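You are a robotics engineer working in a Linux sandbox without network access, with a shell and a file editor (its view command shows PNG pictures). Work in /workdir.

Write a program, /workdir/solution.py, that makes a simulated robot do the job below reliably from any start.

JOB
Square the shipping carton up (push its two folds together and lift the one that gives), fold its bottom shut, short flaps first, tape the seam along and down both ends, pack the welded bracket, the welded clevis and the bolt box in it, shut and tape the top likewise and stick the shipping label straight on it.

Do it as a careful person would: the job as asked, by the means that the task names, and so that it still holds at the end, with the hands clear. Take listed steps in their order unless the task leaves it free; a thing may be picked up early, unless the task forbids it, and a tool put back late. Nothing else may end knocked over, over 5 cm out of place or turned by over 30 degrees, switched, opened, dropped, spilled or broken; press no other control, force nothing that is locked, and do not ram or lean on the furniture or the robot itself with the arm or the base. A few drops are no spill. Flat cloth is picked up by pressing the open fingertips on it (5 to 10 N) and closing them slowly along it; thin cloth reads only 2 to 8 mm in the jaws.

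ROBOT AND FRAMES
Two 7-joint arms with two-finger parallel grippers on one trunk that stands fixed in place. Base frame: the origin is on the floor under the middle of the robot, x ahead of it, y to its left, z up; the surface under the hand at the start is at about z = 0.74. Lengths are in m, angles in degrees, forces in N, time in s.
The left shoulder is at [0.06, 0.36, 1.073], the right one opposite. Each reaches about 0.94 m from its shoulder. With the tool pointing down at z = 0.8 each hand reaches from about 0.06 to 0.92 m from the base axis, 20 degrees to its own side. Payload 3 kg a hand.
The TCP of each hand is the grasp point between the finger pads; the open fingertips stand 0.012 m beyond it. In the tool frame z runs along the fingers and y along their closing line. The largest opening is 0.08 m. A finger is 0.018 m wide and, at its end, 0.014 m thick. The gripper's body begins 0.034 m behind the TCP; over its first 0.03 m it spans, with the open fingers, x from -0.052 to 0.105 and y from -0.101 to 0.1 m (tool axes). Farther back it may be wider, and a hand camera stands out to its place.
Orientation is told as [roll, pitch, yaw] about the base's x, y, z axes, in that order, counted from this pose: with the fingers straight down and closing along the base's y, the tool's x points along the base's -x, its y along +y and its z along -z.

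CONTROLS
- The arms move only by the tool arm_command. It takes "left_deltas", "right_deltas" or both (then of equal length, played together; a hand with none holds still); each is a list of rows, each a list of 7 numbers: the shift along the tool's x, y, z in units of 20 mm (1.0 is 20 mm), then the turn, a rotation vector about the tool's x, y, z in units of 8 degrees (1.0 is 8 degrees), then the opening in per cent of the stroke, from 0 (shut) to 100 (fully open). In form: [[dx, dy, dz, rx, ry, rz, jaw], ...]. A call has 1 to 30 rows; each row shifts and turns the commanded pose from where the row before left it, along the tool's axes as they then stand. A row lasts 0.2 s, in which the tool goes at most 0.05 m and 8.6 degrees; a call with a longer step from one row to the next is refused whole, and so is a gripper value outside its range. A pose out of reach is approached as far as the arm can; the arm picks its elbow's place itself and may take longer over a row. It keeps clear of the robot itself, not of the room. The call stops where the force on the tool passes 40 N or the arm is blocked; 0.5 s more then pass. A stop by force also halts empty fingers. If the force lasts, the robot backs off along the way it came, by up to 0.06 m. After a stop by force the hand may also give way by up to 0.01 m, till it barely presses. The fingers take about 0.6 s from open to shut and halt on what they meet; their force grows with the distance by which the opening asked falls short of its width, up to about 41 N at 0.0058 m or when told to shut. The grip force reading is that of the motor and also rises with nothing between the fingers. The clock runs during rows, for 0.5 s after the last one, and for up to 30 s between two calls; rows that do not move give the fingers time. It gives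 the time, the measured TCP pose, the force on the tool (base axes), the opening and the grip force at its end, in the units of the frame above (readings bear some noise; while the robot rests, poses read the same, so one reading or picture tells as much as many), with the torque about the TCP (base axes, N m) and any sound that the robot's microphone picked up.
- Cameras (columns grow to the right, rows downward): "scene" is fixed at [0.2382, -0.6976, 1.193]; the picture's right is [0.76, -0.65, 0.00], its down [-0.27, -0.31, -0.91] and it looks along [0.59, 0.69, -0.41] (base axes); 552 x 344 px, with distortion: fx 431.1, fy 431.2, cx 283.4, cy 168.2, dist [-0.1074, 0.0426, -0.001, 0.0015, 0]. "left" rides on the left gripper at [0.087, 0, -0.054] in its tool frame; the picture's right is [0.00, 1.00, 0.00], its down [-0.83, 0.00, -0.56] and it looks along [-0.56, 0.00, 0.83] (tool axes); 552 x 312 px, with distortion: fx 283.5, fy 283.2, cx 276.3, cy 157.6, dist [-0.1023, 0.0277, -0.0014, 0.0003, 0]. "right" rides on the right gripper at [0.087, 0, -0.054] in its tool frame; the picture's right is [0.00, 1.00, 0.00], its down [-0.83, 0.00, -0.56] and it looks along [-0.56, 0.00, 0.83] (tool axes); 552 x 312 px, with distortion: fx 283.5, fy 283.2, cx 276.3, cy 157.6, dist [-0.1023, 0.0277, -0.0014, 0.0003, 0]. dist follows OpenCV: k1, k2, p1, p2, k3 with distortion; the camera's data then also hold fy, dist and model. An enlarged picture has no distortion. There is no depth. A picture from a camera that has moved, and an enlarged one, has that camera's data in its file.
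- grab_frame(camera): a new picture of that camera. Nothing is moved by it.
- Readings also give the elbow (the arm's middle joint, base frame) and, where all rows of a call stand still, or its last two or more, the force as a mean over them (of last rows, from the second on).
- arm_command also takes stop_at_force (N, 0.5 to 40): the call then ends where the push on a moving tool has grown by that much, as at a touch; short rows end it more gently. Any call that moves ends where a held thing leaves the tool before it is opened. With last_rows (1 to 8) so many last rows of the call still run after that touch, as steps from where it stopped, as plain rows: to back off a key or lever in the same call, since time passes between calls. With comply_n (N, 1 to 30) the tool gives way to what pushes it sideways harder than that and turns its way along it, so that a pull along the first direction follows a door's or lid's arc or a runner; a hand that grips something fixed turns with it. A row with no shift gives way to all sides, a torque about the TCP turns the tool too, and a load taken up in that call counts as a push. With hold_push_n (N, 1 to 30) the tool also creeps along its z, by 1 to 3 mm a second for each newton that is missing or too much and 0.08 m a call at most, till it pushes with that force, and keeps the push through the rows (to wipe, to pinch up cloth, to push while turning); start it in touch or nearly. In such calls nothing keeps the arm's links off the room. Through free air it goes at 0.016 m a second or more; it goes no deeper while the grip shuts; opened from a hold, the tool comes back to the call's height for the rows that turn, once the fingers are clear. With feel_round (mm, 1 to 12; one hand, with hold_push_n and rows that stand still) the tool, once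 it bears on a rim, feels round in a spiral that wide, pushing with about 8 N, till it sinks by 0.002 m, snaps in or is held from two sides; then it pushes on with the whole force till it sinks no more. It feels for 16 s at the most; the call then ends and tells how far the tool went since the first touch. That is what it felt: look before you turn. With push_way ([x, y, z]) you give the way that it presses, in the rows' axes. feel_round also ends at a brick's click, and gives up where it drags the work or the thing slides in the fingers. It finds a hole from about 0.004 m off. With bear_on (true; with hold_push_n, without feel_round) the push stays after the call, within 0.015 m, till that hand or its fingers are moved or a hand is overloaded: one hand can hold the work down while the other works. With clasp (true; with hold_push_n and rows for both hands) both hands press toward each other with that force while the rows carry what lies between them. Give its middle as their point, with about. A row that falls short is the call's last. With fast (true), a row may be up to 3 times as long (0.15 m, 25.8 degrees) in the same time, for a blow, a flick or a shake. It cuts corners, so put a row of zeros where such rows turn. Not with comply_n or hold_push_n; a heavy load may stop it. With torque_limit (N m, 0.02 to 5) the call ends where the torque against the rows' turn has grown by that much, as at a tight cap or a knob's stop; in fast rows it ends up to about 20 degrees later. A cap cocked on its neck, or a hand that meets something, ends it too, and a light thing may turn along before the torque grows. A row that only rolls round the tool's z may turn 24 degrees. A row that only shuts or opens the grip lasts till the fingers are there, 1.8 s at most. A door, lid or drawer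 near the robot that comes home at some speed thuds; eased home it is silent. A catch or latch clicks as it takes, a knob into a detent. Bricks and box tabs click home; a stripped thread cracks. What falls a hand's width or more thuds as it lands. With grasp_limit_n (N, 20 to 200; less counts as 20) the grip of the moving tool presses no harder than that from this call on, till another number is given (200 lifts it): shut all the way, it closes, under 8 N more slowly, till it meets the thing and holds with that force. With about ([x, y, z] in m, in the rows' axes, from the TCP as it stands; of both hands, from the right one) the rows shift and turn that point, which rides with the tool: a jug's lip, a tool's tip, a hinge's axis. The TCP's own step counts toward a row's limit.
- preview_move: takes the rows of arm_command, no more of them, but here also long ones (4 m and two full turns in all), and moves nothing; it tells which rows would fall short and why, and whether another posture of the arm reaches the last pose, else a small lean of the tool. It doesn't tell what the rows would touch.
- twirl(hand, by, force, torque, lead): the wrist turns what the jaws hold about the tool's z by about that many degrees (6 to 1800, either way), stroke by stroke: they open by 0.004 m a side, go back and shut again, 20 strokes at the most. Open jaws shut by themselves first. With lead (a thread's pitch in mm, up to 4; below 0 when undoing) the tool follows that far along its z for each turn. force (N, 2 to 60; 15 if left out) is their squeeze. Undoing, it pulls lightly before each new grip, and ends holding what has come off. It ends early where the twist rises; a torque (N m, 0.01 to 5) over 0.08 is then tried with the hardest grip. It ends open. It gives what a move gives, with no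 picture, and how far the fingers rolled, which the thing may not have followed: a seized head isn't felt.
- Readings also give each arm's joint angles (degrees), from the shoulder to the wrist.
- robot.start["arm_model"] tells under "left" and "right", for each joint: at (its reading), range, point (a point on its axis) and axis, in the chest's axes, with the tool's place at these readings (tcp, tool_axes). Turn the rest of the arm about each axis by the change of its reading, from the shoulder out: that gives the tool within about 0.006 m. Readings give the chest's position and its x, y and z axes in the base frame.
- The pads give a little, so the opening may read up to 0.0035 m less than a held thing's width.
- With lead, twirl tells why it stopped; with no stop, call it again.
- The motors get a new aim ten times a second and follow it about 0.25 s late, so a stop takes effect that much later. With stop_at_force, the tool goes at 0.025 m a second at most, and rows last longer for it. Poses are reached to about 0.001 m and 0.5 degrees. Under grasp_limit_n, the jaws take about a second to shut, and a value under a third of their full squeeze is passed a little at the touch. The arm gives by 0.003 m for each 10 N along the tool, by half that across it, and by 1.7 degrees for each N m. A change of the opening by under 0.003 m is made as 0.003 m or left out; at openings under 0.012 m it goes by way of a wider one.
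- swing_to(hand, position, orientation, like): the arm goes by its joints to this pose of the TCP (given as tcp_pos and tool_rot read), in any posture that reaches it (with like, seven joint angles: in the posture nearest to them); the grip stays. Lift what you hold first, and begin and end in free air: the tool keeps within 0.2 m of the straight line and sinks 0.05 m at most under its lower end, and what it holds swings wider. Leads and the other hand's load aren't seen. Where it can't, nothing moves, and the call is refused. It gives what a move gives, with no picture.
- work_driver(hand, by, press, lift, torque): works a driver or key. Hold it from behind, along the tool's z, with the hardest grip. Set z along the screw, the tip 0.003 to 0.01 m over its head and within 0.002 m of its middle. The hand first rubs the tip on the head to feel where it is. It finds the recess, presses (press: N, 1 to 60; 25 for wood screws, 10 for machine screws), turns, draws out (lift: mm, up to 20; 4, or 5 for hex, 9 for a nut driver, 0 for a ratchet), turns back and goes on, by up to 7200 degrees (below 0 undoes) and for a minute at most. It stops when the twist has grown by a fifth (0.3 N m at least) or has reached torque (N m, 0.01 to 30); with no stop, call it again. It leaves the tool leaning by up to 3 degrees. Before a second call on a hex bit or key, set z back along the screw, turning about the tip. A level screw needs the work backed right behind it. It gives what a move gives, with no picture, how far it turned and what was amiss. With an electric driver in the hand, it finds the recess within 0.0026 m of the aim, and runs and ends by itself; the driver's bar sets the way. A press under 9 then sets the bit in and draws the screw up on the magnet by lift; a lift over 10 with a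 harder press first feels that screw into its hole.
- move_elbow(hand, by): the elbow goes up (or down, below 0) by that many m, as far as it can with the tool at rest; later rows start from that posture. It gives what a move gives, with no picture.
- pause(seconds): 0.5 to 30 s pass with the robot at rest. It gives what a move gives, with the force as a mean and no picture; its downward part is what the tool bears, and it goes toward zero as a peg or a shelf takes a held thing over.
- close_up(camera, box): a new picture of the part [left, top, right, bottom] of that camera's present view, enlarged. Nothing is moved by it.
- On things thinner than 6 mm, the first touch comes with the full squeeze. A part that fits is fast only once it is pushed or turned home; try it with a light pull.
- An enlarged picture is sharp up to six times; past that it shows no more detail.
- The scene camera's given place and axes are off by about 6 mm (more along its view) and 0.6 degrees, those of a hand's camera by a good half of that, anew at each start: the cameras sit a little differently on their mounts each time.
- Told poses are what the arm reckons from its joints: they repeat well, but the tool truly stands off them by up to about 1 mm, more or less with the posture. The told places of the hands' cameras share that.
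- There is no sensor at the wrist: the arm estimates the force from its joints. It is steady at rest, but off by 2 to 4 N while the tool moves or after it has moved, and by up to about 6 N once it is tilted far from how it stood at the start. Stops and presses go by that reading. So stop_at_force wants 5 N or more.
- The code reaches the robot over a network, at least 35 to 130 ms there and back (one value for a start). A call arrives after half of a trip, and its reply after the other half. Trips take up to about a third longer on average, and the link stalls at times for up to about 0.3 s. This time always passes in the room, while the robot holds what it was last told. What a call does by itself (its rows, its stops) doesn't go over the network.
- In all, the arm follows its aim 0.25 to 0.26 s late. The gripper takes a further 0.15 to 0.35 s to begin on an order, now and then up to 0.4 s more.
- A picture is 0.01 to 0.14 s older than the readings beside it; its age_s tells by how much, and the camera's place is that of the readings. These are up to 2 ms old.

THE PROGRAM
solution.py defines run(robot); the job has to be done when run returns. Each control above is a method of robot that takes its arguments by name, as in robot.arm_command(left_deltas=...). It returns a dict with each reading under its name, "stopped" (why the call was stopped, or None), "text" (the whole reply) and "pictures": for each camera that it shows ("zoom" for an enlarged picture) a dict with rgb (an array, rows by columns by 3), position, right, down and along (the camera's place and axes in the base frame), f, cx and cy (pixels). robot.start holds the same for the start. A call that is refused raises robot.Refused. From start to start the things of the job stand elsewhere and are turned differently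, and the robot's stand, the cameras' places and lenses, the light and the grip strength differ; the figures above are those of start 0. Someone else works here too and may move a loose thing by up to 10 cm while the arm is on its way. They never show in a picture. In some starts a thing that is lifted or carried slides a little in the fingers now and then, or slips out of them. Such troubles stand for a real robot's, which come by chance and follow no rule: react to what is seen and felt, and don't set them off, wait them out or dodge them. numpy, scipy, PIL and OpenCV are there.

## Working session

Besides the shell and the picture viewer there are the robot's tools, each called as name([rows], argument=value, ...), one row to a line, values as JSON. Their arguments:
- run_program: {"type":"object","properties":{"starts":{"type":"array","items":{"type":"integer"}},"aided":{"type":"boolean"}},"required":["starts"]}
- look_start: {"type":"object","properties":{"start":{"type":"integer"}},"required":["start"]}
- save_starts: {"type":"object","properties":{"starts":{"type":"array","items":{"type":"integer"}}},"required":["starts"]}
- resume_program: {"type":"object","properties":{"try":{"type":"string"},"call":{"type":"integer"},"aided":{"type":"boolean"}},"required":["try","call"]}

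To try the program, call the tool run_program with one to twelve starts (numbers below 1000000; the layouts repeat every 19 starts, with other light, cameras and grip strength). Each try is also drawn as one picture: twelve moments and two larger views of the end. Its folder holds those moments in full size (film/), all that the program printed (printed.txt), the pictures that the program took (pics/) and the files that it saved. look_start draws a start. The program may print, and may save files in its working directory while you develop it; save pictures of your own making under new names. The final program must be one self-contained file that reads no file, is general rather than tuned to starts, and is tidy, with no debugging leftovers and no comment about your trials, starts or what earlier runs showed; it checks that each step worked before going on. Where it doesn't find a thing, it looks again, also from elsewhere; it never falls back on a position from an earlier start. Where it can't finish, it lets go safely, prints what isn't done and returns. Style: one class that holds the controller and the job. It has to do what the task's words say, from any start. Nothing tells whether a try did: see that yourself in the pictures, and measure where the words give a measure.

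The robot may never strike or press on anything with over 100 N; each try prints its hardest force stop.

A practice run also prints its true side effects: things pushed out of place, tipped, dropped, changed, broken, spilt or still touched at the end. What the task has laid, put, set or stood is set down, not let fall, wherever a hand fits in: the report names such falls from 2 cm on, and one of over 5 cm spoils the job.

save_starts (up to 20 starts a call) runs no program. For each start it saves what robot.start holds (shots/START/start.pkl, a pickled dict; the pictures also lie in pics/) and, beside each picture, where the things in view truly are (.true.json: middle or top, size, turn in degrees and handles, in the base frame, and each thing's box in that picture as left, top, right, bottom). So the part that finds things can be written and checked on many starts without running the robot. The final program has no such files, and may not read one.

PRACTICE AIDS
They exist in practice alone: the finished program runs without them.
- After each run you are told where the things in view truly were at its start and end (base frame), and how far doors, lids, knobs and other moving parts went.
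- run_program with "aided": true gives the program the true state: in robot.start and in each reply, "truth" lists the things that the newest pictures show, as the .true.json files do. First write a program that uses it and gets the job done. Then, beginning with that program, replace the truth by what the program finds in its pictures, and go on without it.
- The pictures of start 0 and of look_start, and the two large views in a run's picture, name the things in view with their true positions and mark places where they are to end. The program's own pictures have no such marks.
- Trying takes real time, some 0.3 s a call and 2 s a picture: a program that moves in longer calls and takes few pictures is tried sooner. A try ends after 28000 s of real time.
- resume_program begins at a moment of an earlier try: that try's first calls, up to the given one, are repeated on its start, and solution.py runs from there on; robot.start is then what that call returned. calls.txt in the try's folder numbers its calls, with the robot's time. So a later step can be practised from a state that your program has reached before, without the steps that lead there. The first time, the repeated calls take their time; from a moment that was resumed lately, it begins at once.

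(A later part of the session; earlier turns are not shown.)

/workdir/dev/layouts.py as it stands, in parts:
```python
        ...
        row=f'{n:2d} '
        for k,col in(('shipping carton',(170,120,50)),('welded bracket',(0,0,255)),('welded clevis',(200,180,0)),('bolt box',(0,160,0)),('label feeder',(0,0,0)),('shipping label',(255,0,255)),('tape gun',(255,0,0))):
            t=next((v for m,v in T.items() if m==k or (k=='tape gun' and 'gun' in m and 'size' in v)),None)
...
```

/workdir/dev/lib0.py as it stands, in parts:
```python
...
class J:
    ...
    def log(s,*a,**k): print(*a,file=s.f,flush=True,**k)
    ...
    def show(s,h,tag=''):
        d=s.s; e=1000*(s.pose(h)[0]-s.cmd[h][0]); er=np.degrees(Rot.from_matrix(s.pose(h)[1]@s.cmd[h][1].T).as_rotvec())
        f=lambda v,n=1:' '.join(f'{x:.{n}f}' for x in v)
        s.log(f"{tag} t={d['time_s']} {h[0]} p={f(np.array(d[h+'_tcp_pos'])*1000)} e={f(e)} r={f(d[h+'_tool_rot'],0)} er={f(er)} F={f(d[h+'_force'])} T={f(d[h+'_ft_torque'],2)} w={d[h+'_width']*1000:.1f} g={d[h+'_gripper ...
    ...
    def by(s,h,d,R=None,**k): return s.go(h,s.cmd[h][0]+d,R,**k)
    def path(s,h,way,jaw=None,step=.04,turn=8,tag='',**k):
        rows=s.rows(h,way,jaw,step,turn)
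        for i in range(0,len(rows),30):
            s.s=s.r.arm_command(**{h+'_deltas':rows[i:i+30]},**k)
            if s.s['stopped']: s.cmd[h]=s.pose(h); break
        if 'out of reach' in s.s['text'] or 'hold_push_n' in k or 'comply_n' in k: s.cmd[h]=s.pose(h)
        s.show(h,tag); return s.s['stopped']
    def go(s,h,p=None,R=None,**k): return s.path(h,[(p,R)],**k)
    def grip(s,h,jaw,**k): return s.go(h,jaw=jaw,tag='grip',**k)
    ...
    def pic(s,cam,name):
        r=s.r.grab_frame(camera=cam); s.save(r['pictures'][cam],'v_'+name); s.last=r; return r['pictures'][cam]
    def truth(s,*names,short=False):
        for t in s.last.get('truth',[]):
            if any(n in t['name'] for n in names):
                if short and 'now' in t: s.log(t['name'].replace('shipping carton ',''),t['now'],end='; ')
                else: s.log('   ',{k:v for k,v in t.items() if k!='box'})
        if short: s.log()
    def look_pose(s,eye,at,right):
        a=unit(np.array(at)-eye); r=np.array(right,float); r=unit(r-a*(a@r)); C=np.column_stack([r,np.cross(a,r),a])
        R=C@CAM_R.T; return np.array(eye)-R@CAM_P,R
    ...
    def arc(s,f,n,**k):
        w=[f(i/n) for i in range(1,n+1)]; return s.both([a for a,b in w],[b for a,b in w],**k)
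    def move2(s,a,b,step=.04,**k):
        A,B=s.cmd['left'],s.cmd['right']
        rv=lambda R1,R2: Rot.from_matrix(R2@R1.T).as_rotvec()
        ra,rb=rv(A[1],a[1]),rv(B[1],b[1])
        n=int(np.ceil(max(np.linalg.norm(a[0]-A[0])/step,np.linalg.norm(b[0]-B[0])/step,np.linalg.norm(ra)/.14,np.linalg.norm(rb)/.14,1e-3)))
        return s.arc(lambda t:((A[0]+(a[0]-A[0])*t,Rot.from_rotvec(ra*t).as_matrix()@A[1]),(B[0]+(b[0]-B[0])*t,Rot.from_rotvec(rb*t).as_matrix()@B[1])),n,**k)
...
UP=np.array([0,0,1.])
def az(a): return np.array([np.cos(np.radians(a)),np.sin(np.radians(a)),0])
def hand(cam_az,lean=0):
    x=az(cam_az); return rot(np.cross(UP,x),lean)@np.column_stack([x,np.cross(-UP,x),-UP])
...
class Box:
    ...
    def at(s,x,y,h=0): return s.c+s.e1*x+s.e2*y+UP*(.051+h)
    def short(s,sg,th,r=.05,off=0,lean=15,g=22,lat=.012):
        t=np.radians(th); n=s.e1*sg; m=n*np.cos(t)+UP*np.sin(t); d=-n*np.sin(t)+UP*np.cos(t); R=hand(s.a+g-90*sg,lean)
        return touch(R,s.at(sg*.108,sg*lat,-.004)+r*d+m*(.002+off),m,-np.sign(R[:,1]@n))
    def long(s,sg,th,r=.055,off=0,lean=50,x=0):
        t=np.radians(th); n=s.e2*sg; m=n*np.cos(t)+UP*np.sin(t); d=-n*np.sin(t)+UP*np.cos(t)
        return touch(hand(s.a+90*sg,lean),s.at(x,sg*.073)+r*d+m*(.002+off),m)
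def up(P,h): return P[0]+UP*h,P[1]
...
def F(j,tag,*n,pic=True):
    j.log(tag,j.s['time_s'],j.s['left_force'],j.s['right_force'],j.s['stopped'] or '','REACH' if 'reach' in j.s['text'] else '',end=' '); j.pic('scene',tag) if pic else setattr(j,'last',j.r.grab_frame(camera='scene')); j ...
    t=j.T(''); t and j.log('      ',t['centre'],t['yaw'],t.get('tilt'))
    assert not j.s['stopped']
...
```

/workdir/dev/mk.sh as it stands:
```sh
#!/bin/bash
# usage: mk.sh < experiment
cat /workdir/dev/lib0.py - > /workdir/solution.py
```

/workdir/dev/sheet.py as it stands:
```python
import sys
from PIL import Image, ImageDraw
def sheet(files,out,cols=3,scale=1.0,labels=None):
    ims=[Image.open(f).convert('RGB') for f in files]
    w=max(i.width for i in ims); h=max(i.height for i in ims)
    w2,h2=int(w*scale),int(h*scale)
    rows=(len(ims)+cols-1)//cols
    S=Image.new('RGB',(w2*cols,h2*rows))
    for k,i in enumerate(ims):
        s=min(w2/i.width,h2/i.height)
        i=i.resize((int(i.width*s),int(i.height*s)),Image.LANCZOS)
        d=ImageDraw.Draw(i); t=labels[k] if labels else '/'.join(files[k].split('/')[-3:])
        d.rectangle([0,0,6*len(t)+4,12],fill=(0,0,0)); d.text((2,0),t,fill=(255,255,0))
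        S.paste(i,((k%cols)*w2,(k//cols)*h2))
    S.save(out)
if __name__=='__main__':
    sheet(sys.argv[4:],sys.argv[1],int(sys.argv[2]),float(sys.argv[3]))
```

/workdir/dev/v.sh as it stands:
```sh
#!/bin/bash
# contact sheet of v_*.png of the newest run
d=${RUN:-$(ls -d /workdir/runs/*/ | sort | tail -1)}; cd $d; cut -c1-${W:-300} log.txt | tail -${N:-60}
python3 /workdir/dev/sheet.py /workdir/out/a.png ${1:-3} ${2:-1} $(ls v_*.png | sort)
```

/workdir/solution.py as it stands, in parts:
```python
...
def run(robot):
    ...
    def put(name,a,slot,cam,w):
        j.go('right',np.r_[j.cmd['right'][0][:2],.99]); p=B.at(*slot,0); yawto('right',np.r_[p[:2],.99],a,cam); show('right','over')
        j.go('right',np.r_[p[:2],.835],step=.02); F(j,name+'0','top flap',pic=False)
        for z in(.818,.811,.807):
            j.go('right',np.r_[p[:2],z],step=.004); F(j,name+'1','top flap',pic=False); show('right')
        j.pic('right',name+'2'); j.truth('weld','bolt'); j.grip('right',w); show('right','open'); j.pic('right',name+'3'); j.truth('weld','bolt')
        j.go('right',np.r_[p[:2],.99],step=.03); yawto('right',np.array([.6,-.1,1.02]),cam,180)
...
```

View /workdir/out/a.png

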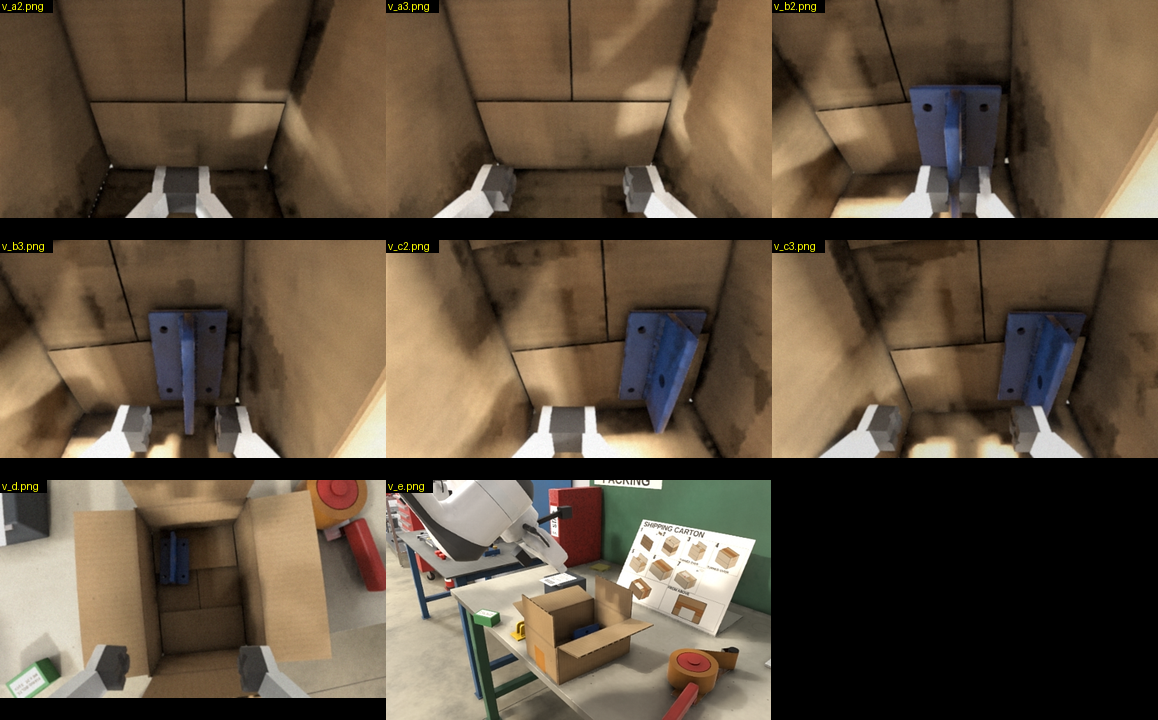

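```bash
cd /workdir
dev/mk.sh <<'E'
def run(robot):
    j=J(robot); show=j.show; j.show=lambda h,*a:(show(h,*a) if j.s['stopped'] or 'reach' in j.s['text'] or 'short' in j.s['text'] else 0)
    B=Box([.652,-.1827],-4,.792); j.jaw={'left':100,'right':100}
    j.move2(([.55,.3,1.05],hand(180)),([.55,-.35,1.05],hand(180)))
    def yawto(h,p,a0,a1,l0=0,l1=0): j.path(h,[(j.cmd[h][0]+(p-j.cmd[h][0])*t,hand(a0+(a1-a0)*t,l0+(l1-l0)*t)) for t in(.34,.67,1)])
    def where(h,n,c):
        j.pic(h,'w'); t=[t for t in j.last['truth'] if t['name']==n]; j.log(n,t and (t[0]['centre'],t[0]['yaw'])); return np.array(t[0]['centre'][:2]) if t else np.array(c)
    def pick(h,n,c,a,z,w,lean=0,d=0):
        j.jaw[h]=w; R=hand(a,lean); yawto(h,np.r_[c,z]-R[:,2]*.12,180,a,0,lean); c=where(h,n,c); p=np.r_[c,z]+az(a)*d
        j.path(h,[(p-R[:,2]*.06,None),(p,None)],step=.02); j.grip(h,0); show(h,'got'); j.by(h,[0,0,.04],step=.01)
    def put(name,a,l,slot,cam,w):
        j.go('right',np.r_[j.cmd['right'][0][:2],.99]); p=B.at(*slot,0); yawto('right',np.r_[p[:2],.99],a,cam,l,0)
        j.go('right',np.r_[p[:2],.83],step=.02); j.go('right',np.r_[p[:2],.807],step=.004); F(j,name+'1','top flap',pic=False); show('right')
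        j.pic('right',name+'2'); j.truth('clevis','bolt'); j.grip('right',w); j.pic('right',name+'3'); j.truth('clevis','bolt')
        j.go('right',np.r_[p[:2],.99],step=.03); yawto('right',np.array([.6,-.1,1.02]),cam,180)
    pick('left','welded clevis',[.589,-.005],90,.758,100,20); j.by('left',[0,.04,.08]); p=np.array([.68,.1,.759]); j.go('left',p+[0,0,.08]); j.go('left',p,step=.01); j.grip('left',100); j.by('left',[0,.03,.1]); yawto('left',np.array([.5,.45,1.05]),90,180,20)
    pick('right','welded clevis',p[:2],180,.784,60); put('b',180,0,(.044,-.033),B.a+180,45)
    pick('right','bolt box',[.536,.135],117,.774,85,25,.02); put('c',117,25,(-.03,0),B.a+360,68)
    j.go('right',*j.look_pose(B.at(-.02,0,.25),B.at(0,0,-.1),-B.e2)); j.pic('right','d'); j.truth('weld','bolt'); F(j,'e','top flap')
E
```

```text
(no output)
```

resume_program(try="038_start0", call=317, aided=true)

```text
start 0: the program ran to its end; ended at 503 s after 46 calls; force stops 0; side effects: bolt box was let fall 2 cm into its place; picture: runs/039_start0/film.png
truly, at the start (base frame, m): shipping carton middle [0.73, -0.075, 0.742], turned -90.0 degrees; welded bracket middle [0.712, 0.127, 0.759], turned -101.0 degrees; shipping carton inside top [0.685, -0.075, 0.818], turned -90.0 degrees; welded clevis middle [0.706, 0.284, 0.759], turned 32.0 degrees; bolt box middle [0.587, 0.106, 0.756], turned 147.0 degrees; shipping label middle [0.82, 0.14, 0.815], turned -90.0 degrees; shipping carton back bottom flap middle [0.641, -0.225, 0.751], turned to 0.0 degrees (shut 90.0, open 0.0); shipping carton right bottom flap middle [0.645, -0.26, 0.744], turned to -0.0 degrees (shut 90.0, open 0.0); shipping carton back wall middle [0.73, -0.225, 0.751], turned to 178.0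 degrees (shut 90.0, open 0.0); shipping carton right wall middle [0.73, -0.26, 0.744], turned to 2.0 degrees (shut 90.0, open 0.0); shipping carton front bottom flap middle [0.641, -0.075, 0.742], turned to 0.0 degrees (shut 90.0, open 0.0); shipping carton left bottom flap middle [0.645, -0.04, 0.748], turned to 0.0 degrees (shut 90.0, open 0.0); shipping carton back top flap middle [0.819, -0.225, 0.751], turned to 0.0 degrees (shut 90.0, open 0.0); shipping carton right top flap middle [0.815, -0.26, 0.744], turned to -0.0 degrees (shut 90.0, open 0.0); label feeder middle [0.846, 0.14, 0.777], turned -90.0 degrees; shipping carton left wall middle [0.73, -0.04, 0.748], turned to 2.0 degrees (shut 90.0, open 0.0)
truly, at the end (base frame, m): shipping carton middle [0.646, -0.261, 0.792], turned 176.0 degrees; welded bracket middle [0.708, -0.15, 0.766], turned 171.0 degrees; shipping carton inside top [0.651, -0.184, 0.748], turned 176.0 degrees; welded clevis middle [0.693, -0.22, 0.766], turned -4.0 degrees; bolt box middle [0.624, -0.18, 0.762], turned -5.0 degrees; shipping label middle [0.82, 0.14, 0.815], turned -90.0 degrees; shipping carton right top flap middle [0.54, -0.177, 0.877], turned to 0.0 degrees (shut 90.0, open 0.0); shipping carton back top flap middle [0.66, -0.07, 0.851], turned to -78.4 degrees (shut 90.0, open 0.0); shipping carton front top flap middle [0.644, -0.298, 0.851], turned to -78.4 degrees (shut 90.0, open 0.0); shipping carton left top flap middle [0.763, -0.191, 0.877], turned to 0.0 degrees (shut 90.0, open 0.0); shipping carton right wall middle [0.54, -0.177, 0.792], turned to 90.2 degrees (shut 90.0, open 0.0); shipping carton back wall middle [0.657, -0.107, 0.792], turned to 89.8 degrees (shut 90.0, open 0.0); shipping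 carton right bottom flap middle [0.578, -0.179, 0.745], turned to 89.7 degrees (shut 90.0, open 0.0); shipping carton back bottom flap middle [0.655, -0.145, 0.742], turned to 90.0 degrees (shut 90.0, open 0.0); shipping carton front bottom flap middle [0.649, -0.223, 0.742], turned to 90.0 degrees (shut 90.0, open 0.0); shipping carton left wall middle [0.763, -0.191, 0.792], turned to 90.2 degrees (shut 90.0, open 0.0)
truly, parts that move: shipping carton back bottom flap turns from 90 (shut) to 0 (open) degrees: 0 at the start, 0 to 90 on the way, 90 at the end; shipping carton right bottom flap turns from 90 (shut) to 0 (open) degrees: -0 at the start, -0 to 89.8 on the way, 89.7 at the end; shipping carton back wall turns from 90 (shut) to 0 (open) degrees: 178 at the start, 89.8 to 178 on the way, 89.8 at the end; shipping carton right wall turns from 90 (shut) to 0 (open) degrees: 2 at the start, 2 to 90.2 on the way, 90.2 at the end; shipping carton front bottom flap turns from 90 (shut) to 0 (open) degrees: 0 at the start, 0 to 90.1 on the way, 90 at the end; shipping carton left bottom flap turns from 90 (shut) to 0 (open) degrees: 0 at the start, 0 to 89.8 on the way, 89.7 at the end; shipping carton back top flap turns from 90 (shut) to 0 (open) degrees: 0 at the start, -89.6 to 0 on the way, -78.4 at the end; shipping carton right top flap turns from 90 (shut) to 0 (open) degrees: -0 at the start, -0 to -0 on the way, 0 at the end
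```

```bash
cd /workdir; N=70 W=250 dev/v.sh 3 0.7; tail -2 runs/039_start0/calls.txt
```

```text
welded clevis ([0.589, -0.005, 0.759], 0.0)
got t=432.8 l p=588.3 -3.4 756.7 e=-0.7 1.6 -1.3 r=0 -20 -90 er=-0.1 -0.1 -0.3 F=-1.9 1.4 -0.2 T=-0.28 -0.17 0.07 w=65.4 g=41.4 q=9 46 24 111 5 17 -70
welded clevis ([0.686, 0.1, 0.759], 0.0)
got t=452.3 r p=686.0 100.2 783.4 e=0.0 0.2 -0.6 r=0 0 0 er=0.1 0.2 -0.0 F=-0.5 -1.0 0.8 T=0.27 0.10 0.15 w=27.6 g=40.9 q=32 66 7 57 -8 58 39
b1 461.5 [-0.7, 2.2, 0.7] [-2.1, -0.6, 4.5]   front top flap -89.7; left top flap 0.0; back top flap -64.9; right top flap 0.0; 
       [0.647, -0.259, 0.792] 177.0 90
 t=461.5 r p=693.3 -219.1 809.8 e=-0.3 -0.4 2.8 r=-0 -0 -4 er=-0.5 -0.2 -0.2 F=-2.1 -0.6 4.5 T=-0.27 -0.12 0.11 w=27.6 g=40.7 q=11 38 2 104 -3 38 19
    {'name': 'welded clevis', 'centre': [0.694, -0.219, 0.786], 'size': [0.066, 0.048, 0.039], 'yaw': -4.0, 'tilt': 1, 'foot_top_z': [0.766, 0.806]}
    {'name': 'bolt box', 'centre': [0.536, 0.135, 0.756], 'size': [0.07, 0.045, 0.032], 'yaw': 117.0, 'tilt': 0, 'foot_top_z': [0.74, 0.772]}
    {'name': 'welded clevis', 'centre': [0.694, -0.219, 0.766], 'size': [0.066, 0.048, 0.039], 'yaw': -4.0, 'tilt': 0, 'foot_top_z': [0.747, 0.786]}
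    {'name': 'bolt box', 'centre': [0.536, 0.135, 0.756], 'size': [0.07, 0.045, 0.032], 'yaw': 117.0, 'tilt': 0, 'foot_top_z': [0.74, 0.772]}
bolt box ([0.536, 0.135, 0.756], 117.0)
got t=473.9 r p=526.2 152.8 774.4 e=-0.7 -0.0 0.4 r=0 -25 -63 er=0.1 0.0 0.2 F=-0.6 0.6 0.8 T=0.13 -0.06 0.11 w=44.3 g=41.0 q=76 61 -32 78 6 58 115
c1 488.0 [-0.8, 2.2, 0.9] [-3.1, -1.4, 9.1]   right top flap 0.0; back top flap -86.1; front top flap -86.4; left top flap 0.0; 
       [0.646, -0.261, 0.792] 176.0 90
 t=488.0 r p=621.8 -180.4 811.2 e=-0.3 0.2 4.2 r=-0 0 176 er=0.1 -0.0 -0.2 F=-3.1 -1.4 9.1 T=0.03 -0.02 0.29 w=44.3 g=40.2 q=26 31 -8 118 8 32 -163
    {'name': 'welded clevis', 'centre': [0.693, -0.22, 0.766], 'size': [0.066, 0.048, 0.039], 'yaw': -4.0, 'tilt': 0, 'foot_top_z': [0.747, 0.786]}
    {'name': 'bolt box', 'centre': [0.612, -0.179, 0.786], 'size': [0.07, 0.045, 0.032], 'yaw': -4.0, 'tilt': 25, 'foot_top_z': [0.757, 0.816]}
    {'name': 'welded clevis', 'centre': [0.693, -0.22, 0.766], 'size': [0.066, 0.048, 0.039], 'yaw': -4.0, 'tilt': 0, 'foot_top_z': [0.747, 0.786]}
    {'name': 'bolt box', 'centre': [0.624, -0.18, 0.762], 'size': [0.07, 0.045, 0.032], 'yaw': -5.0, 'tilt': 5, 'foot_top_z': [0.743, 0.781]}
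    {'name': 'welded bracket', 'centre': [0.708, -0.15, 0.766], 'size': [0.08, 0.05, 0.038], 'yaw': 171.0, 'tilt': 0, 'foot_top_z': [0.747, 0.785]}
    {'name': 'welded clevis', 'centre': [0.693, -0.22, 0.766], 'size': [0.066, 0.048, 0.039], 'yaw': -4.0, 'tilt': 0, 'foot_top_z': [0.747, 0.786]}
    {'name': 'bolt box', 'centre': [0.624, -0.18, 0.762], 'size': [0.07, 0.045, 0.032], 'yaw': -5.0, 'tilt': 5, 'foot_top_z': [0.743, 0.781]}
e 503.0 [-0.7, 1.9, 0.4] [-2.0, -1.0, 0.3]   right top flap 0.0; back top flap -78.4; front top flap -78.4; left top flap 0.0; 
       [0.646, -0.261, 0.792] 176.0 90
362 503.0 s grab_frame
363 503.3 s grab_frame
```

View /workdir/out/a.png

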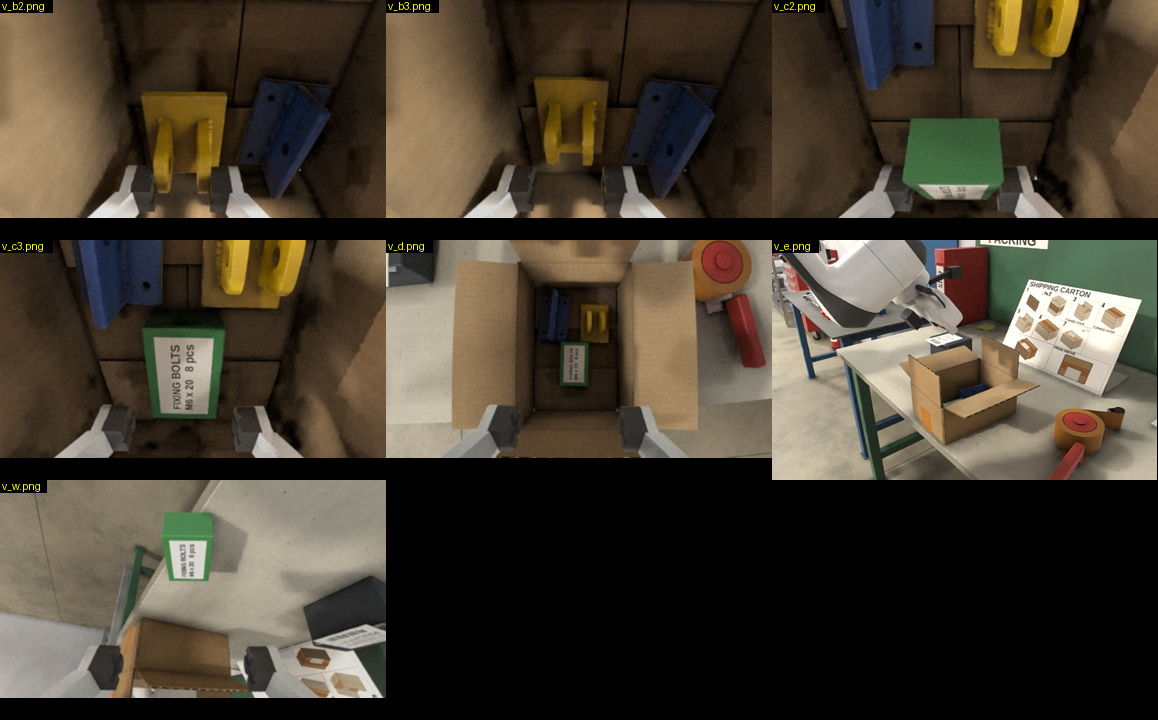

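```bash
cd /workdir
cut -c1-200 runs/027_start0/log.txt | head -30; cut -c1-200 runs/028_start0/log.txt | grep -v '^  '; ls runs/027_start0/*.png runs/028_start0/*.png; python3 dev/sheet.py out/a.png 2 1 runs/027_start0/v_b090.png runs/027_start0/v_b120.png runs/028_start0/v_c3.png runs/028_start0/v_d030.png
```

```text
 t=79.5 l p=640.4 9.4 975.0 e=-0.2 -0.0 -0.0 r=0 -0 -158 er=-0.0 0.1 -0.2 F=-0.6 1.7 0.3 T=-0.13 -0.08 0.04 w=80.0 g=0.1 q=-12 41 54 92 -36 66 -107
 t=79.5 r p=663.6 -346.8 974.7 e=-0.8 0.6 -0.3 r=-0 0 22 er=-0.1 0.1 -0.1 F=-0.2 0.1 1.0 T=0.05 0.01 0.13 w=80.0 g=0.1 q=-26 18 29 113 -11 52 -13
a1 [-0.6, 1.7, 0.3] [-0.2, 0.1, 1.0]   right bottom flap -0.0; left bottom flap 0.0; front bottom flap 0.1; back bottom flap 0.0; 
b045 [-1.7, 8.3, 1.3] [0.1, -6.8, 0.1]   right bottom flap 45.0; left bottom flap 45.6; front bottom flap 0.1; back bottom flap 0.0; 
b090 [-0.4, 5.2, 3.3] [-1.3, -3.9, 3.5]   right bottom flap 88.4; left bottom flap 88.0; front bottom flap -1.3; back bottom flap -1.5; 
b120 [2.1, 2.7, 8.9] [-3.2, 1.0, 2.2]   right bottom flap 116.9; left bottom flap 110.8; front bottom flap -1.7; back bottom flap -1.5; 
c0 [-0.8, 1.1, 0.1] [0.9, -0.4, -0.2]   left bottom flap 56.9; right bottom flap 60.2; front bottom flap -1.5; back bottom flap -1.5; right wall 87.7; left wall 87.7; back wall 92.3; 
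{'name': 'shipping carton', 'centre': [0.577, -0.164, 0.866], 'size': [0.22, 0.101, 0.004], 'yaw': -91.0, 'tilt': 90, 'foot_top_z': [0.816, 0.917]}
c1 [-0.6, 2.5, 0.1] [-1.0, -0.5, -0.2]   right wall 87.0; left wall 87.0; back wall 93.0; 
{'name': 'shipping carton', 'centre': [0.622, -0.237, 0.866], 'size': [0.22, 0.101, 0.004], 'yaw': -20.0, 'tilt': 90, 'foot_top_z': [0.816, 0.917]}
[ 0.6471 -0.1679  0.866 ] -20.0
c2 [-5.6, -0.1, 1.2] [-1.8, 0.3, 2.6]   back bottom flap -1.4; front bottom flap -1.0; right bottom flap 89.3; left bottom flap 89.2; 
d015 [-4.6, 3.1, 3.0] [-1.9, -2.1, 3.1]   back bottom flap 10.2; front bottom flap -1.0; left bottom flap 89.0; right bottom flap 89.0; 
d040 [-4.8, 7.0, 2.9] [-2.4, -4.0, 4.5]   back bottom flap 13.6; front bottom flap -1.0; right bottom flap 92.4; left bottom flap 92.3; 
d070 [-1.9, 13.1, 13.8] [-2.9, -5.3, 2.4]   back bottom flap 13.1; left bottom flap 88.0; right bottom flap 88.1; front bottom flap 4.4; 
e0 [-3.9, 0.6, 1.7] [0.6, 0.3, -0.8]   back bottom flap -0.7; right bottom flap 60.2; front bottom flap 0.8; left bottom flap 56.9; 
{'name': 'shipping carton', 'centre': [0.592, -0.301, 0.866], 'size': [0.22, 0.101, 0.004], 'yaw': -20.0, 'tilt': 90, 'foot_top_z': [0.816, 0.917]}
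c2 109.7 [-5.0, 0.4, 0.6] [-0.6, 0.2, 2.7]   back bottom flap -1.4; front bottom flap -1.0; left bottom flap 89.3; right bottom flap 89.4; 
c3 111.3 [-5.0, 0.3, 0.6] [1.2, 0.7, 5.6]   back bottom flap -1.4; front bottom flap -1.0; left bottom flap 104.2; right bottom flap 105.5; 
d015 114.1 [-4.2, 5.2, 5.7] [-1.0, -2.4, 5.7]   back bottom flap 14.1; front bottom flap -1.0; left bottom flap 104.4; right bottom flap 105.9; 
d030 115.9 [-3.2, 5.4, 6.7] [-1.0, -3.0, 5.7]   back bottom flap 28.2; front bottom flap -1.0; left bottom flap 104.4; right bottom flap 106.0; 
d050 117.7 [-4.9, 8.2, 7.7] [-1.7, -4.1, 4.7]   back bottom flap 37.9; front bottom flap -1.0; left bottom flap 104.8; right bottom flap 105.6; 
e0 119.8 [-2.5, 2.5, 8.8] [-0.7, -0.2, 0.1]   back bottom flap 35.1; front bottom flap -1.0; right bottom flap 88.4; left bottom flap 81.8; 
e1 123.9 [-3.8, 10.7, 9.0] [-1.1, -9.5, 2.4]   back bottom flap 33.5; front bottom flap 6.4; left bottom flap 81.9; right bottom flap 87.9; 
f0 126.7 [-4.1, 8.1, 6.8] [-2.1, -9.6, 4.4]   back bottom flap 61.7; front bottom flap 53.5; left bottom flap 87.7; right bottom flap 88.2; 
f1 129.6 [-3.5, 3.7, 8.1] [-1.4, -1.9, 7.2]   back bottom flap 88.1; front bottom flap 90.0; left bottom flap 89.7; right bottom flap 89.7; 
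f2 132.1 [-4.7, 1.4, 0.2] [0.7, -0.6, 1.2]   back bottom flap 42.8; front bottom flap 44.2; left bottom flap 86.7; right bottom flap 86.6; 
runs/027_start0/film.png
runs/027_start0/v_a1.png
runs/027_start0/v_b045.png
runs/027_start0/v_b090.png
runs/027_start0/v_b120.png
runs/027_start0/v_c0.png
runs/027_start0/v_c1.png
runs/027_start0/v_c2.png
runs/027_start0/v_d015.png
runs/027_start0/v_d040.png
runs/027_start0/v_d070.png
runs/027_start0/v_e0.png
runs/028_start0/film.png
runs/028_start0/v_c2.png
runs/028_start0/v_c3.png
runs/028_start0/v_d015.png
runs/028_start0/v_d030.png
runs/028_start0/v_d050.png
runs/028_start0/v_e0.png
runs/028_start0/v_e1.png
runs/028_start0/v_f0.png
runs/028_start0/v_f1.png
runs/028_start0/v_f2.png
```

View /workdir/out/a.png

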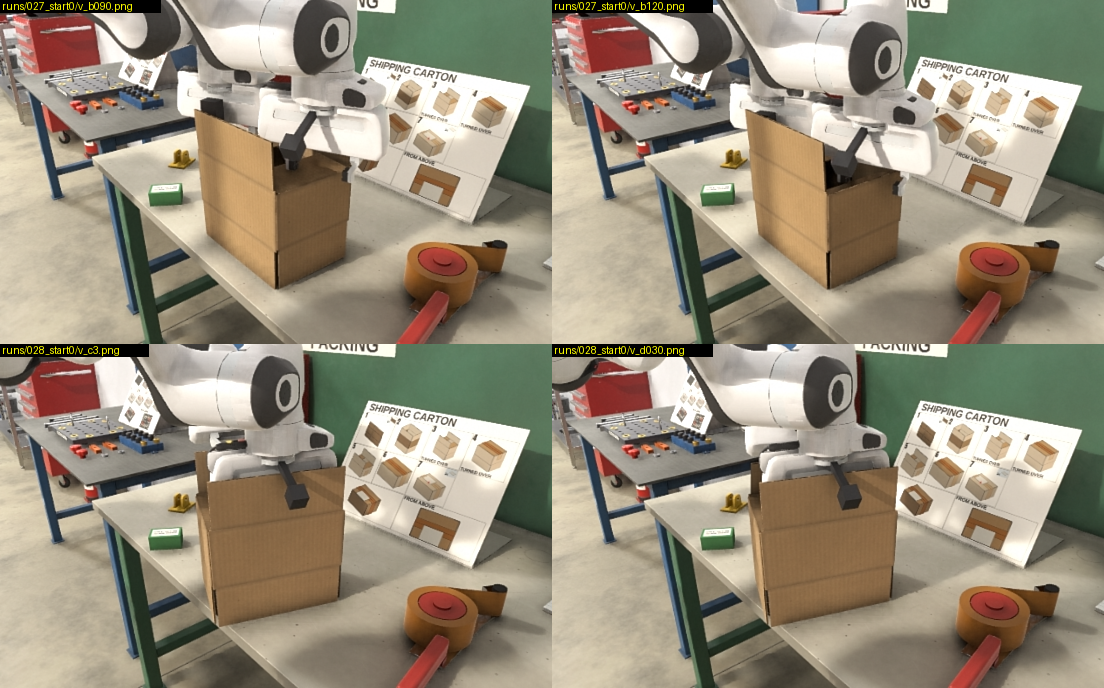

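```bash
cd /workdir; cat >> dev/lib0.py <<'E'
def lift(B,sg,s,off=0,lean=35):
    """finger side against the edge of a long flap that stands s degrees outward"""
    t=np.radians(s); n=B.e2*sg; R=hand(B.a+90*sg,lean); edge=B.at(0,sg*.0755)+.075*(n*np.sin(t)+UP*np.cos(t))
    if s<lean: return B.long(sg,-s,r=.066,off=off+.002,lean=lean)
    return edge+n*off-R@np.array([-.009,0,.003]),R
E
dev/mk.sh <<'E'
def run(robot):
    j=J(robot); show=j.show; j.show=lambda h,*a:(show(h,*a) if j.s['stopped'] or 'reach' in j.s['text'] or 'short' in j.s['text'] else 0)
    B=Box([.6513,-.1847],-4,.792); j.jaw={'left':80,'right':80}
    S=lambda s,**k:(lift(B,1,s,**k),lift(B,-1,s,**k))
    j.go('right',[.6,-.35,1.05],hand(200)); j.move2(*[up(P,.12) for P in S(78,off=.012)]); j.move2(*S(78,off=.012),step=.02); F(j,'a0','top flap'); s0=82
    for s in(55,30,0):
        j.arc(lambda t:S(s0+(s-s0)*t),8); s0=s; F(j,'a%03d'%(100-s),'top flap',pic=s==55)
    j.arc(lambda t:S(55*t,off=.008*t),8); j.move2(*[up(P,.1) for P in S(55,off=.008)]); F(j,'b0','top flap')
    j.jaw={'left':100,'right':100}
    S=lambda *a,**k:(B.short(-1,*a,**k),B.short(1,*a,**k))
    j.move2(*[up(P,.08) for P in S(0,off=.015)]); j.move2(*S(0,off=.015),step=.02); show('left'); show('right'); F(j,'b1','top flap',pic=False)
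    j.move2(*S(0,off=.002),step=.01); th0=0
    for th in(45,90,120):
        j.arc(lambda t:S(th0+(th-th0)*t),8); th0=th; F(j,'c%03d'%th,'top flap',pic=th>90)
    show('left'); show('right')
    j.arc(lambda t:S(120-65*t,off=.004*t),8); j.move2(*[up(P,.08) for P in S(55,off=.004)]); F(j,'d0','top flap')
    R=hand(B.a-90); P=lambda t,sg=1,**k:B.long(sg,t,lean=55,r=np.interp(t,[0,50,90],[.066,.048,.048]),**k)
    j.move2(up(P(-50,off=.03),.12),(B.at(0,-.04,.13),R)); j.move2(P(-50,off=.01),(B.at(0,-.04,.06),R),step=.02)
    j.go('right',B.at(0,-.04,-.008),step=.008); F(j,'d1','top flap'); th0=-50
    for th in(-20,0,28):
        j.path('left',[P(t) for t in np.linspace(th0,th,7)[1:]]); th0=th; F(j,'e%03d'%(th+50),'top flap',pic=th>0)
    j.by('right',[0,0,.12],step=.02); F(j,'f0','top flap',pic=False)
    j.path('left',[P(t) for t in np.linspace(28,88,10)[1:]]); F(j,'f1','top flap')
    j.go('right',*up(P(-55,-1,off=.03),.12)); j.go('right',*P(-55,-1,off=.01),step=.02); th0=-55
    for th in(0,45,92):
        j.path('right',[P(t,-1) for t in np.linspace(th0,th,9)[1:]]); th0=th; F(j,'g%03d'%th,'top flap',pic=th>50)
    j.move2(P(94),P(94,-1)); F(j,'g100','top flap',pic=False)
    j.arc(lambda t:(up(P(92-55*t),.01*t),up(P(92-55*t,-1),.01*t)),8); j.move2(up(P(37),.1),up(P(37,-1),.1)); F(j,'h','top flap')
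E
```

```text
(no output)
```

resume_program(try="039_start0", call=363, aided=true)

```text
start 0: the program crashed; ended at 547 s after 30 calls; force stops 1, the hardest at 43 N; side effects: dp carton right top is still touched; dp carton front top is still touched; dp carton left top is still touched; bolt box was let fall 2 cm into its place; picture: runs/040_start0/film.png
truly, at the start (base frame, m): shipping carton middle [0.73, -0.075, 0.742], turned -90.0 degrees; welded bracket middle [0.712, 0.127, 0.759], turned -101.0 degrees; shipping carton inside top [0.685, -0.075, 0.818], turned -90.0 degrees; welded clevis middle [0.706, 0.284, 0.759], turned 32.0 degrees; bolt box middle [0.587, 0.106, 0.756], turned 147.0 degrees; shipping label middle [0.82, 0.14, 0.815], turned -90.0 degrees; shipping carton back bottom flap middle [0.641, -0.225, 0.751], turned to 0.0 degrees (shut 90.0, open 0.0); shipping carton right bottom flap middle [0.645, -0.26, 0.744], turned to -0.0 degrees (shut 90.0, open 0.0); shipping carton back wall middle [0.73, -0.225, 0.751], turned to 178.0 degrees (shut 90.0, open 0.0); shipping carton right wall middle [0.73, -0.26, 0.744], turned to 2.0 degrees (shut 90.0, open 0.0); shipping carton front bottom flap middle [0.641, -0.075, 0.742], turned to 0.0 degrees (shut 90.0, open 0.0); shipping carton left bottom flap middle [0.645, -0.04, 0.748], turned to 0.0 degrees (shut 90.0, open 0.0); shipping carton back top flap middle [0.819, -0.225, 0.751], turned to 0.0 degrees (shut 90.0, open 0.0); shipping carton right top flap middle [0.815, -0.26, 0.744], turned to -0.0 degrees (shut 90.0, open 0.0); label feeder middle [0.846, 0.14, 0.777], turned -90.0 degrees; shipping carton left wall middle [0.73, -0.04, 0.748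], turned to 2.0 degrees (shut 90.0, open 0.0)
truly, at the end (base frame, m): shipping carton middle [0.672, -0.26, 0.792], turned -175.0 degrees; welded bracket middle [0.716, -0.142, 0.766], turned 179.0 degrees; welded clevis middle [0.712, -0.213, 0.766], turned 4.0 degrees; bolt box middle [0.638, -0.184, 0.762], turned 4.0 degrees; shipping label middle [0.82, 0.14, 0.815], turned -90.0 degrees; shipping carton front top flap middle [0.674, -0.282, 0.875], turned to -34.4 degrees (shut 90.0, open 0.0); shipping carton back top flap middle [0.657, -0.086, 0.875], turned to -32.8 degrees (shut 90.0, open 0.0); shipping carton right top flap middle [0.591, -0.19, 0.831], turned to 102.2 degrees (shut 90.0, open 0.0); shipping carton back wall middle [0.659, -0.107, 0.792], turned to 89.8 degrees (shut 90.0, open 0.0); shipping carton left top flap middle [0.739, -0.177, 0.844], turned to 82.8 degrees (shut 90.0, open 0.0); shipping carton right wall middle [0.554, -0.193, 0.792], turned to 90.2 degrees (shut 90.0, open 0.0); shipping carton left wall middle [0.777, -0.174, 0.792], turned to 90.2 degrees (shut 90.0, open 0.0); red tape gun middle [0.744, -0.454, 0.769], turned 10.0 degrees; label feeder middle [0.846, 0.14, 0.777], turned -90.0 degrees; leaflet middle [1.099, -0.17, 0.873], turned -90.0 degrees
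truly, parts that move: shipping carton back bottom flap turns from 90 (shut) to 0 (open) degrees: 0 at the start, 0 to 90 on the way, 90 at the end; shipping carton right bottom flap turns from 90 (shut) to 0 (open) degrees: -0 at the start, -0 to 89.7 on the way, 89.7 at the end; shipping carton back wall turns from 90 (shut) to 0 (open) degrees: 178 at the start, 89.8 to 178 on the way, 89.8 at the end; shipping carton right wall turns from 90 (shut) to 0 (open) degrees: 2 at the start, 2 to 90.2 on the way, 90.2 at the end; shipping carton front bottom flap turns from 90 (shut) to 0 (open) degrees: 0 at the start, 0 to 90 on the way, 90 at the end; shipping carton left bottom flap turns from 90 (shut) to 0 (open) degrees: 0 at the start, 0 to 89.7 on the way, 89.7 at the end; shipping carton back top flap turns from 90 (shut) to 0 (open) degrees: 0 at the start, -86.1 to 0.6 on the way, -32.8 at the end; shipping carton right top flap turns from 90 (shut) to 0 (open) degrees: -0 at the start, -0 to 114.8 on the way, 102.2 at the end
Traceback (most recent call last):
  File "solution.py", line 188, in run
    j.go('right',B.at(0,-.04,-.008),step=.008); F(j,'d1','top flap'); th0=-50
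                                                ~^^^^^^^^^^^^^^^^^^^
  File "solution.py", line 138, in F
    assert not j.s['stopped']
           ^^^^^^^^^^^^^^^^^^
AssertionError
```

```bash
cd /workdir; N=70 W=250 dev/v.sh 3 0.7 | sed 's/ top flap//g'; tail -2 runs/040_start0/calls.txt
```

```text
a0 514.4 [-4.2, 0.9, 0.5] [-0.2, -1.5, -0.3]   back -78.4; front -78.4; right 0.0; left 0.0; 
       [0.646, -0.261, 0.792] 176.0 90
a045 516.8 [-2.8, 3.4, 0.4] [-1.2, -3.0, -0.7]   front -52.9; back -53.3; right 0.0; left 0.0; 
       [0.646, -0.262, 0.792] 176.0 90
a070 519.2 [-3.0, 3.4, -0.3] [-0.3, -2.0, 0.0]   back -30.4; front -29.6; right 0.0; left 0.0; 
       [0.646, -0.262, 0.792] 176.0 90
a100 521.5 [-2.4, 2.8, 0.2] [-2.7, -4.5, 1.4]   back 0.6; front 1.4; right 0.0; left 0.0; 
       [0.646, -0.262, 0.792] 176.0 90
b0 524.9 [-3.8, 1.8, 1.3] [-0.6, -1.3, -0.3]   front -26.7; back -27.2; right 0.0; left 0.0; 
       [0.646, -0.262, 0.792] 176.0 90
 t=527.5 l p=480.4 -183.6 977.8 e=0.0 0.0 0.0 r=-1 -16 -73 er=0.0 0.0 0.0 F=-0.6 1.5 0.3 T=-0.29 -0.03 -0.08 w=80.0 g=0.0 q=39 23 14 106 2 36 -24 left hand out of reach, approached as far as the arm can: row 7 (row 7: the arm would meet the other arm
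 t=527.5 r p=821.6 -184.0 976.1 e=0.0 0.0 0.0 r=0 -16 107 er=0.0 0.0 0.0 F=0.1 -1.5 -0.1 T=0.29 0.15 0.11 w=80.0 g=0.1 q=17 57 -18 45 31 83 -105 left hand out of reach, approached as far as the arm can: row 7 (row 7: the arm would meet the other arm;
 t=529.2 l p=470.5 -194.1 899.1 e=-0.3 -0.6 0.8 r=0 -15 -72 er=0.0 0.0 -0.0 F=-0.5 2.0 1.1 T=-0.17 0.05 -0.04 w=80.0 g=0.0 q=40 31 14 106 -4 29 -18 stops so far: 1
 t=529.2 r p=832.1 -176.3 899.6 e=0.3 -0.4 1.3 r=-0 -15 108 er=0.3 -0.2 -0.3 F=0.5 -0.6 0.7 T=0.12 0.14 0.20 w=80.0 g=0.1 q=17 65 -16 43 31 77 -106 stops so far: 1
b1 529.2 [-0.5, 2.0, 1.1] [0.5, -0.6, 0.7]   left 0.0; right 0.0; front -26.7; back -27.2; 
       [0.646, -0.262, 0.792] 176.0 90
c045 532.4 [-6.5, 3.2, 1.7] [4.6, -2.4, 1.0]   left 43.9; right 44.0; back -27.3; front -26.8; 
       [0.651, -0.263, 0.792] 179.0 90
c090 534.7 [-3.9, 1.3, 4.3] [2.4, -0.3, 4.0]   left 86.1; right 86.1; back -27.4; front -26.8; 
       [0.661, -0.266, 0.792] -175.0 90
c120 536.9 [-0.4, 0.0, 4.2] [-1.4, -0.3, 3.1]   right 114.8; left 113.5; back -27.4; front -26.8; 
       [0.661, -0.266, 0.792] -175.0 90
 t=536.9 l p=550.8 -211.2 833.1 e=0.2 -1.3 3.5 r=0 -15 -72 er=-0.1 -0.4 -0.2 F=-0.4 0.0 4.2 T=-0.33 -0.19 0.05 w=80.0 g=0.1 q=38 48 12 88 -6 31 -22 stops so far: 1
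 t=536.9 r p=751.7 -158.6 832.6 e=-0.3 0.9 3.0 r=0 -15 108 er=0.3 0.1 -0.2 F=-1.4 -0.3 3.1 T=0.15 0.20 0.16 w=80.0 g=0.1 q=26 50 -16 81 34 57 -114 stops so far: 1
 t=541.0 l p=528.3 -205.5 911.8 e=0.4 0.3 -52.5 r=0 -15 -72 er=0.1 0.0 -0.0 F=-1.6 2.0 1.3 T=-0.31 -0.22 0.06 w=80.0 g=0.1 q=37 37 14 94 -4 36 -21 left hand out of reach, approached as far as the arm can: row 1 (row 1: the arm would meet the other ar
 t=541.0 r p=774.5 -163.6 925.5 e=-0.2 0.0 -38.8 r=-0 -15 108 er=0.3 -0.2 -0.3 F=0.2 -1.0 0.1 T=0.23 -0.03 0.12 w=80.0 g=0.1 q=25 46 -19 73 32 67 -110 left hand out of reach, approached as far as the arm can: row 1 (row 1: the arm would meet the othe
d0 541.0 [-1.6, 2.0, 1.3] [0.2, -1.0, 0.1]  REACH right 58.9; left 58.2; back -27.4; front -26.9; 
       [0.661, -0.266, 0.792] -175.0 90
 t=547.3 r p=650.2 -227.8 844.2 e=0.0 0.0 0.0 r=-0 2 86 er=0.0 0.0 0.0 F=1.8 0.1 3.6 T=0.09 0.15 0.18 w=79.7 g=0.1 q=41 32 -29 114 21 39 -87 stops so far: 2, the hardest at 43 N stopped in row 6 (right hand): the force on the tool passed its limit at
d1 547.3 [-5.3, 0.9, 1.5] [1.8, 0.1, 3.6] stopped in row 6 (right hand): the force on the tool passed its limit at 43 N (the readings are from after the stop); the commanded pose is now the measured one  front -34.3; back -32.8; rig
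       [0.672, -0.26, 0.792] -175.0 90
392 547.3 s arm_command
393 547.4 s grab_frame
```

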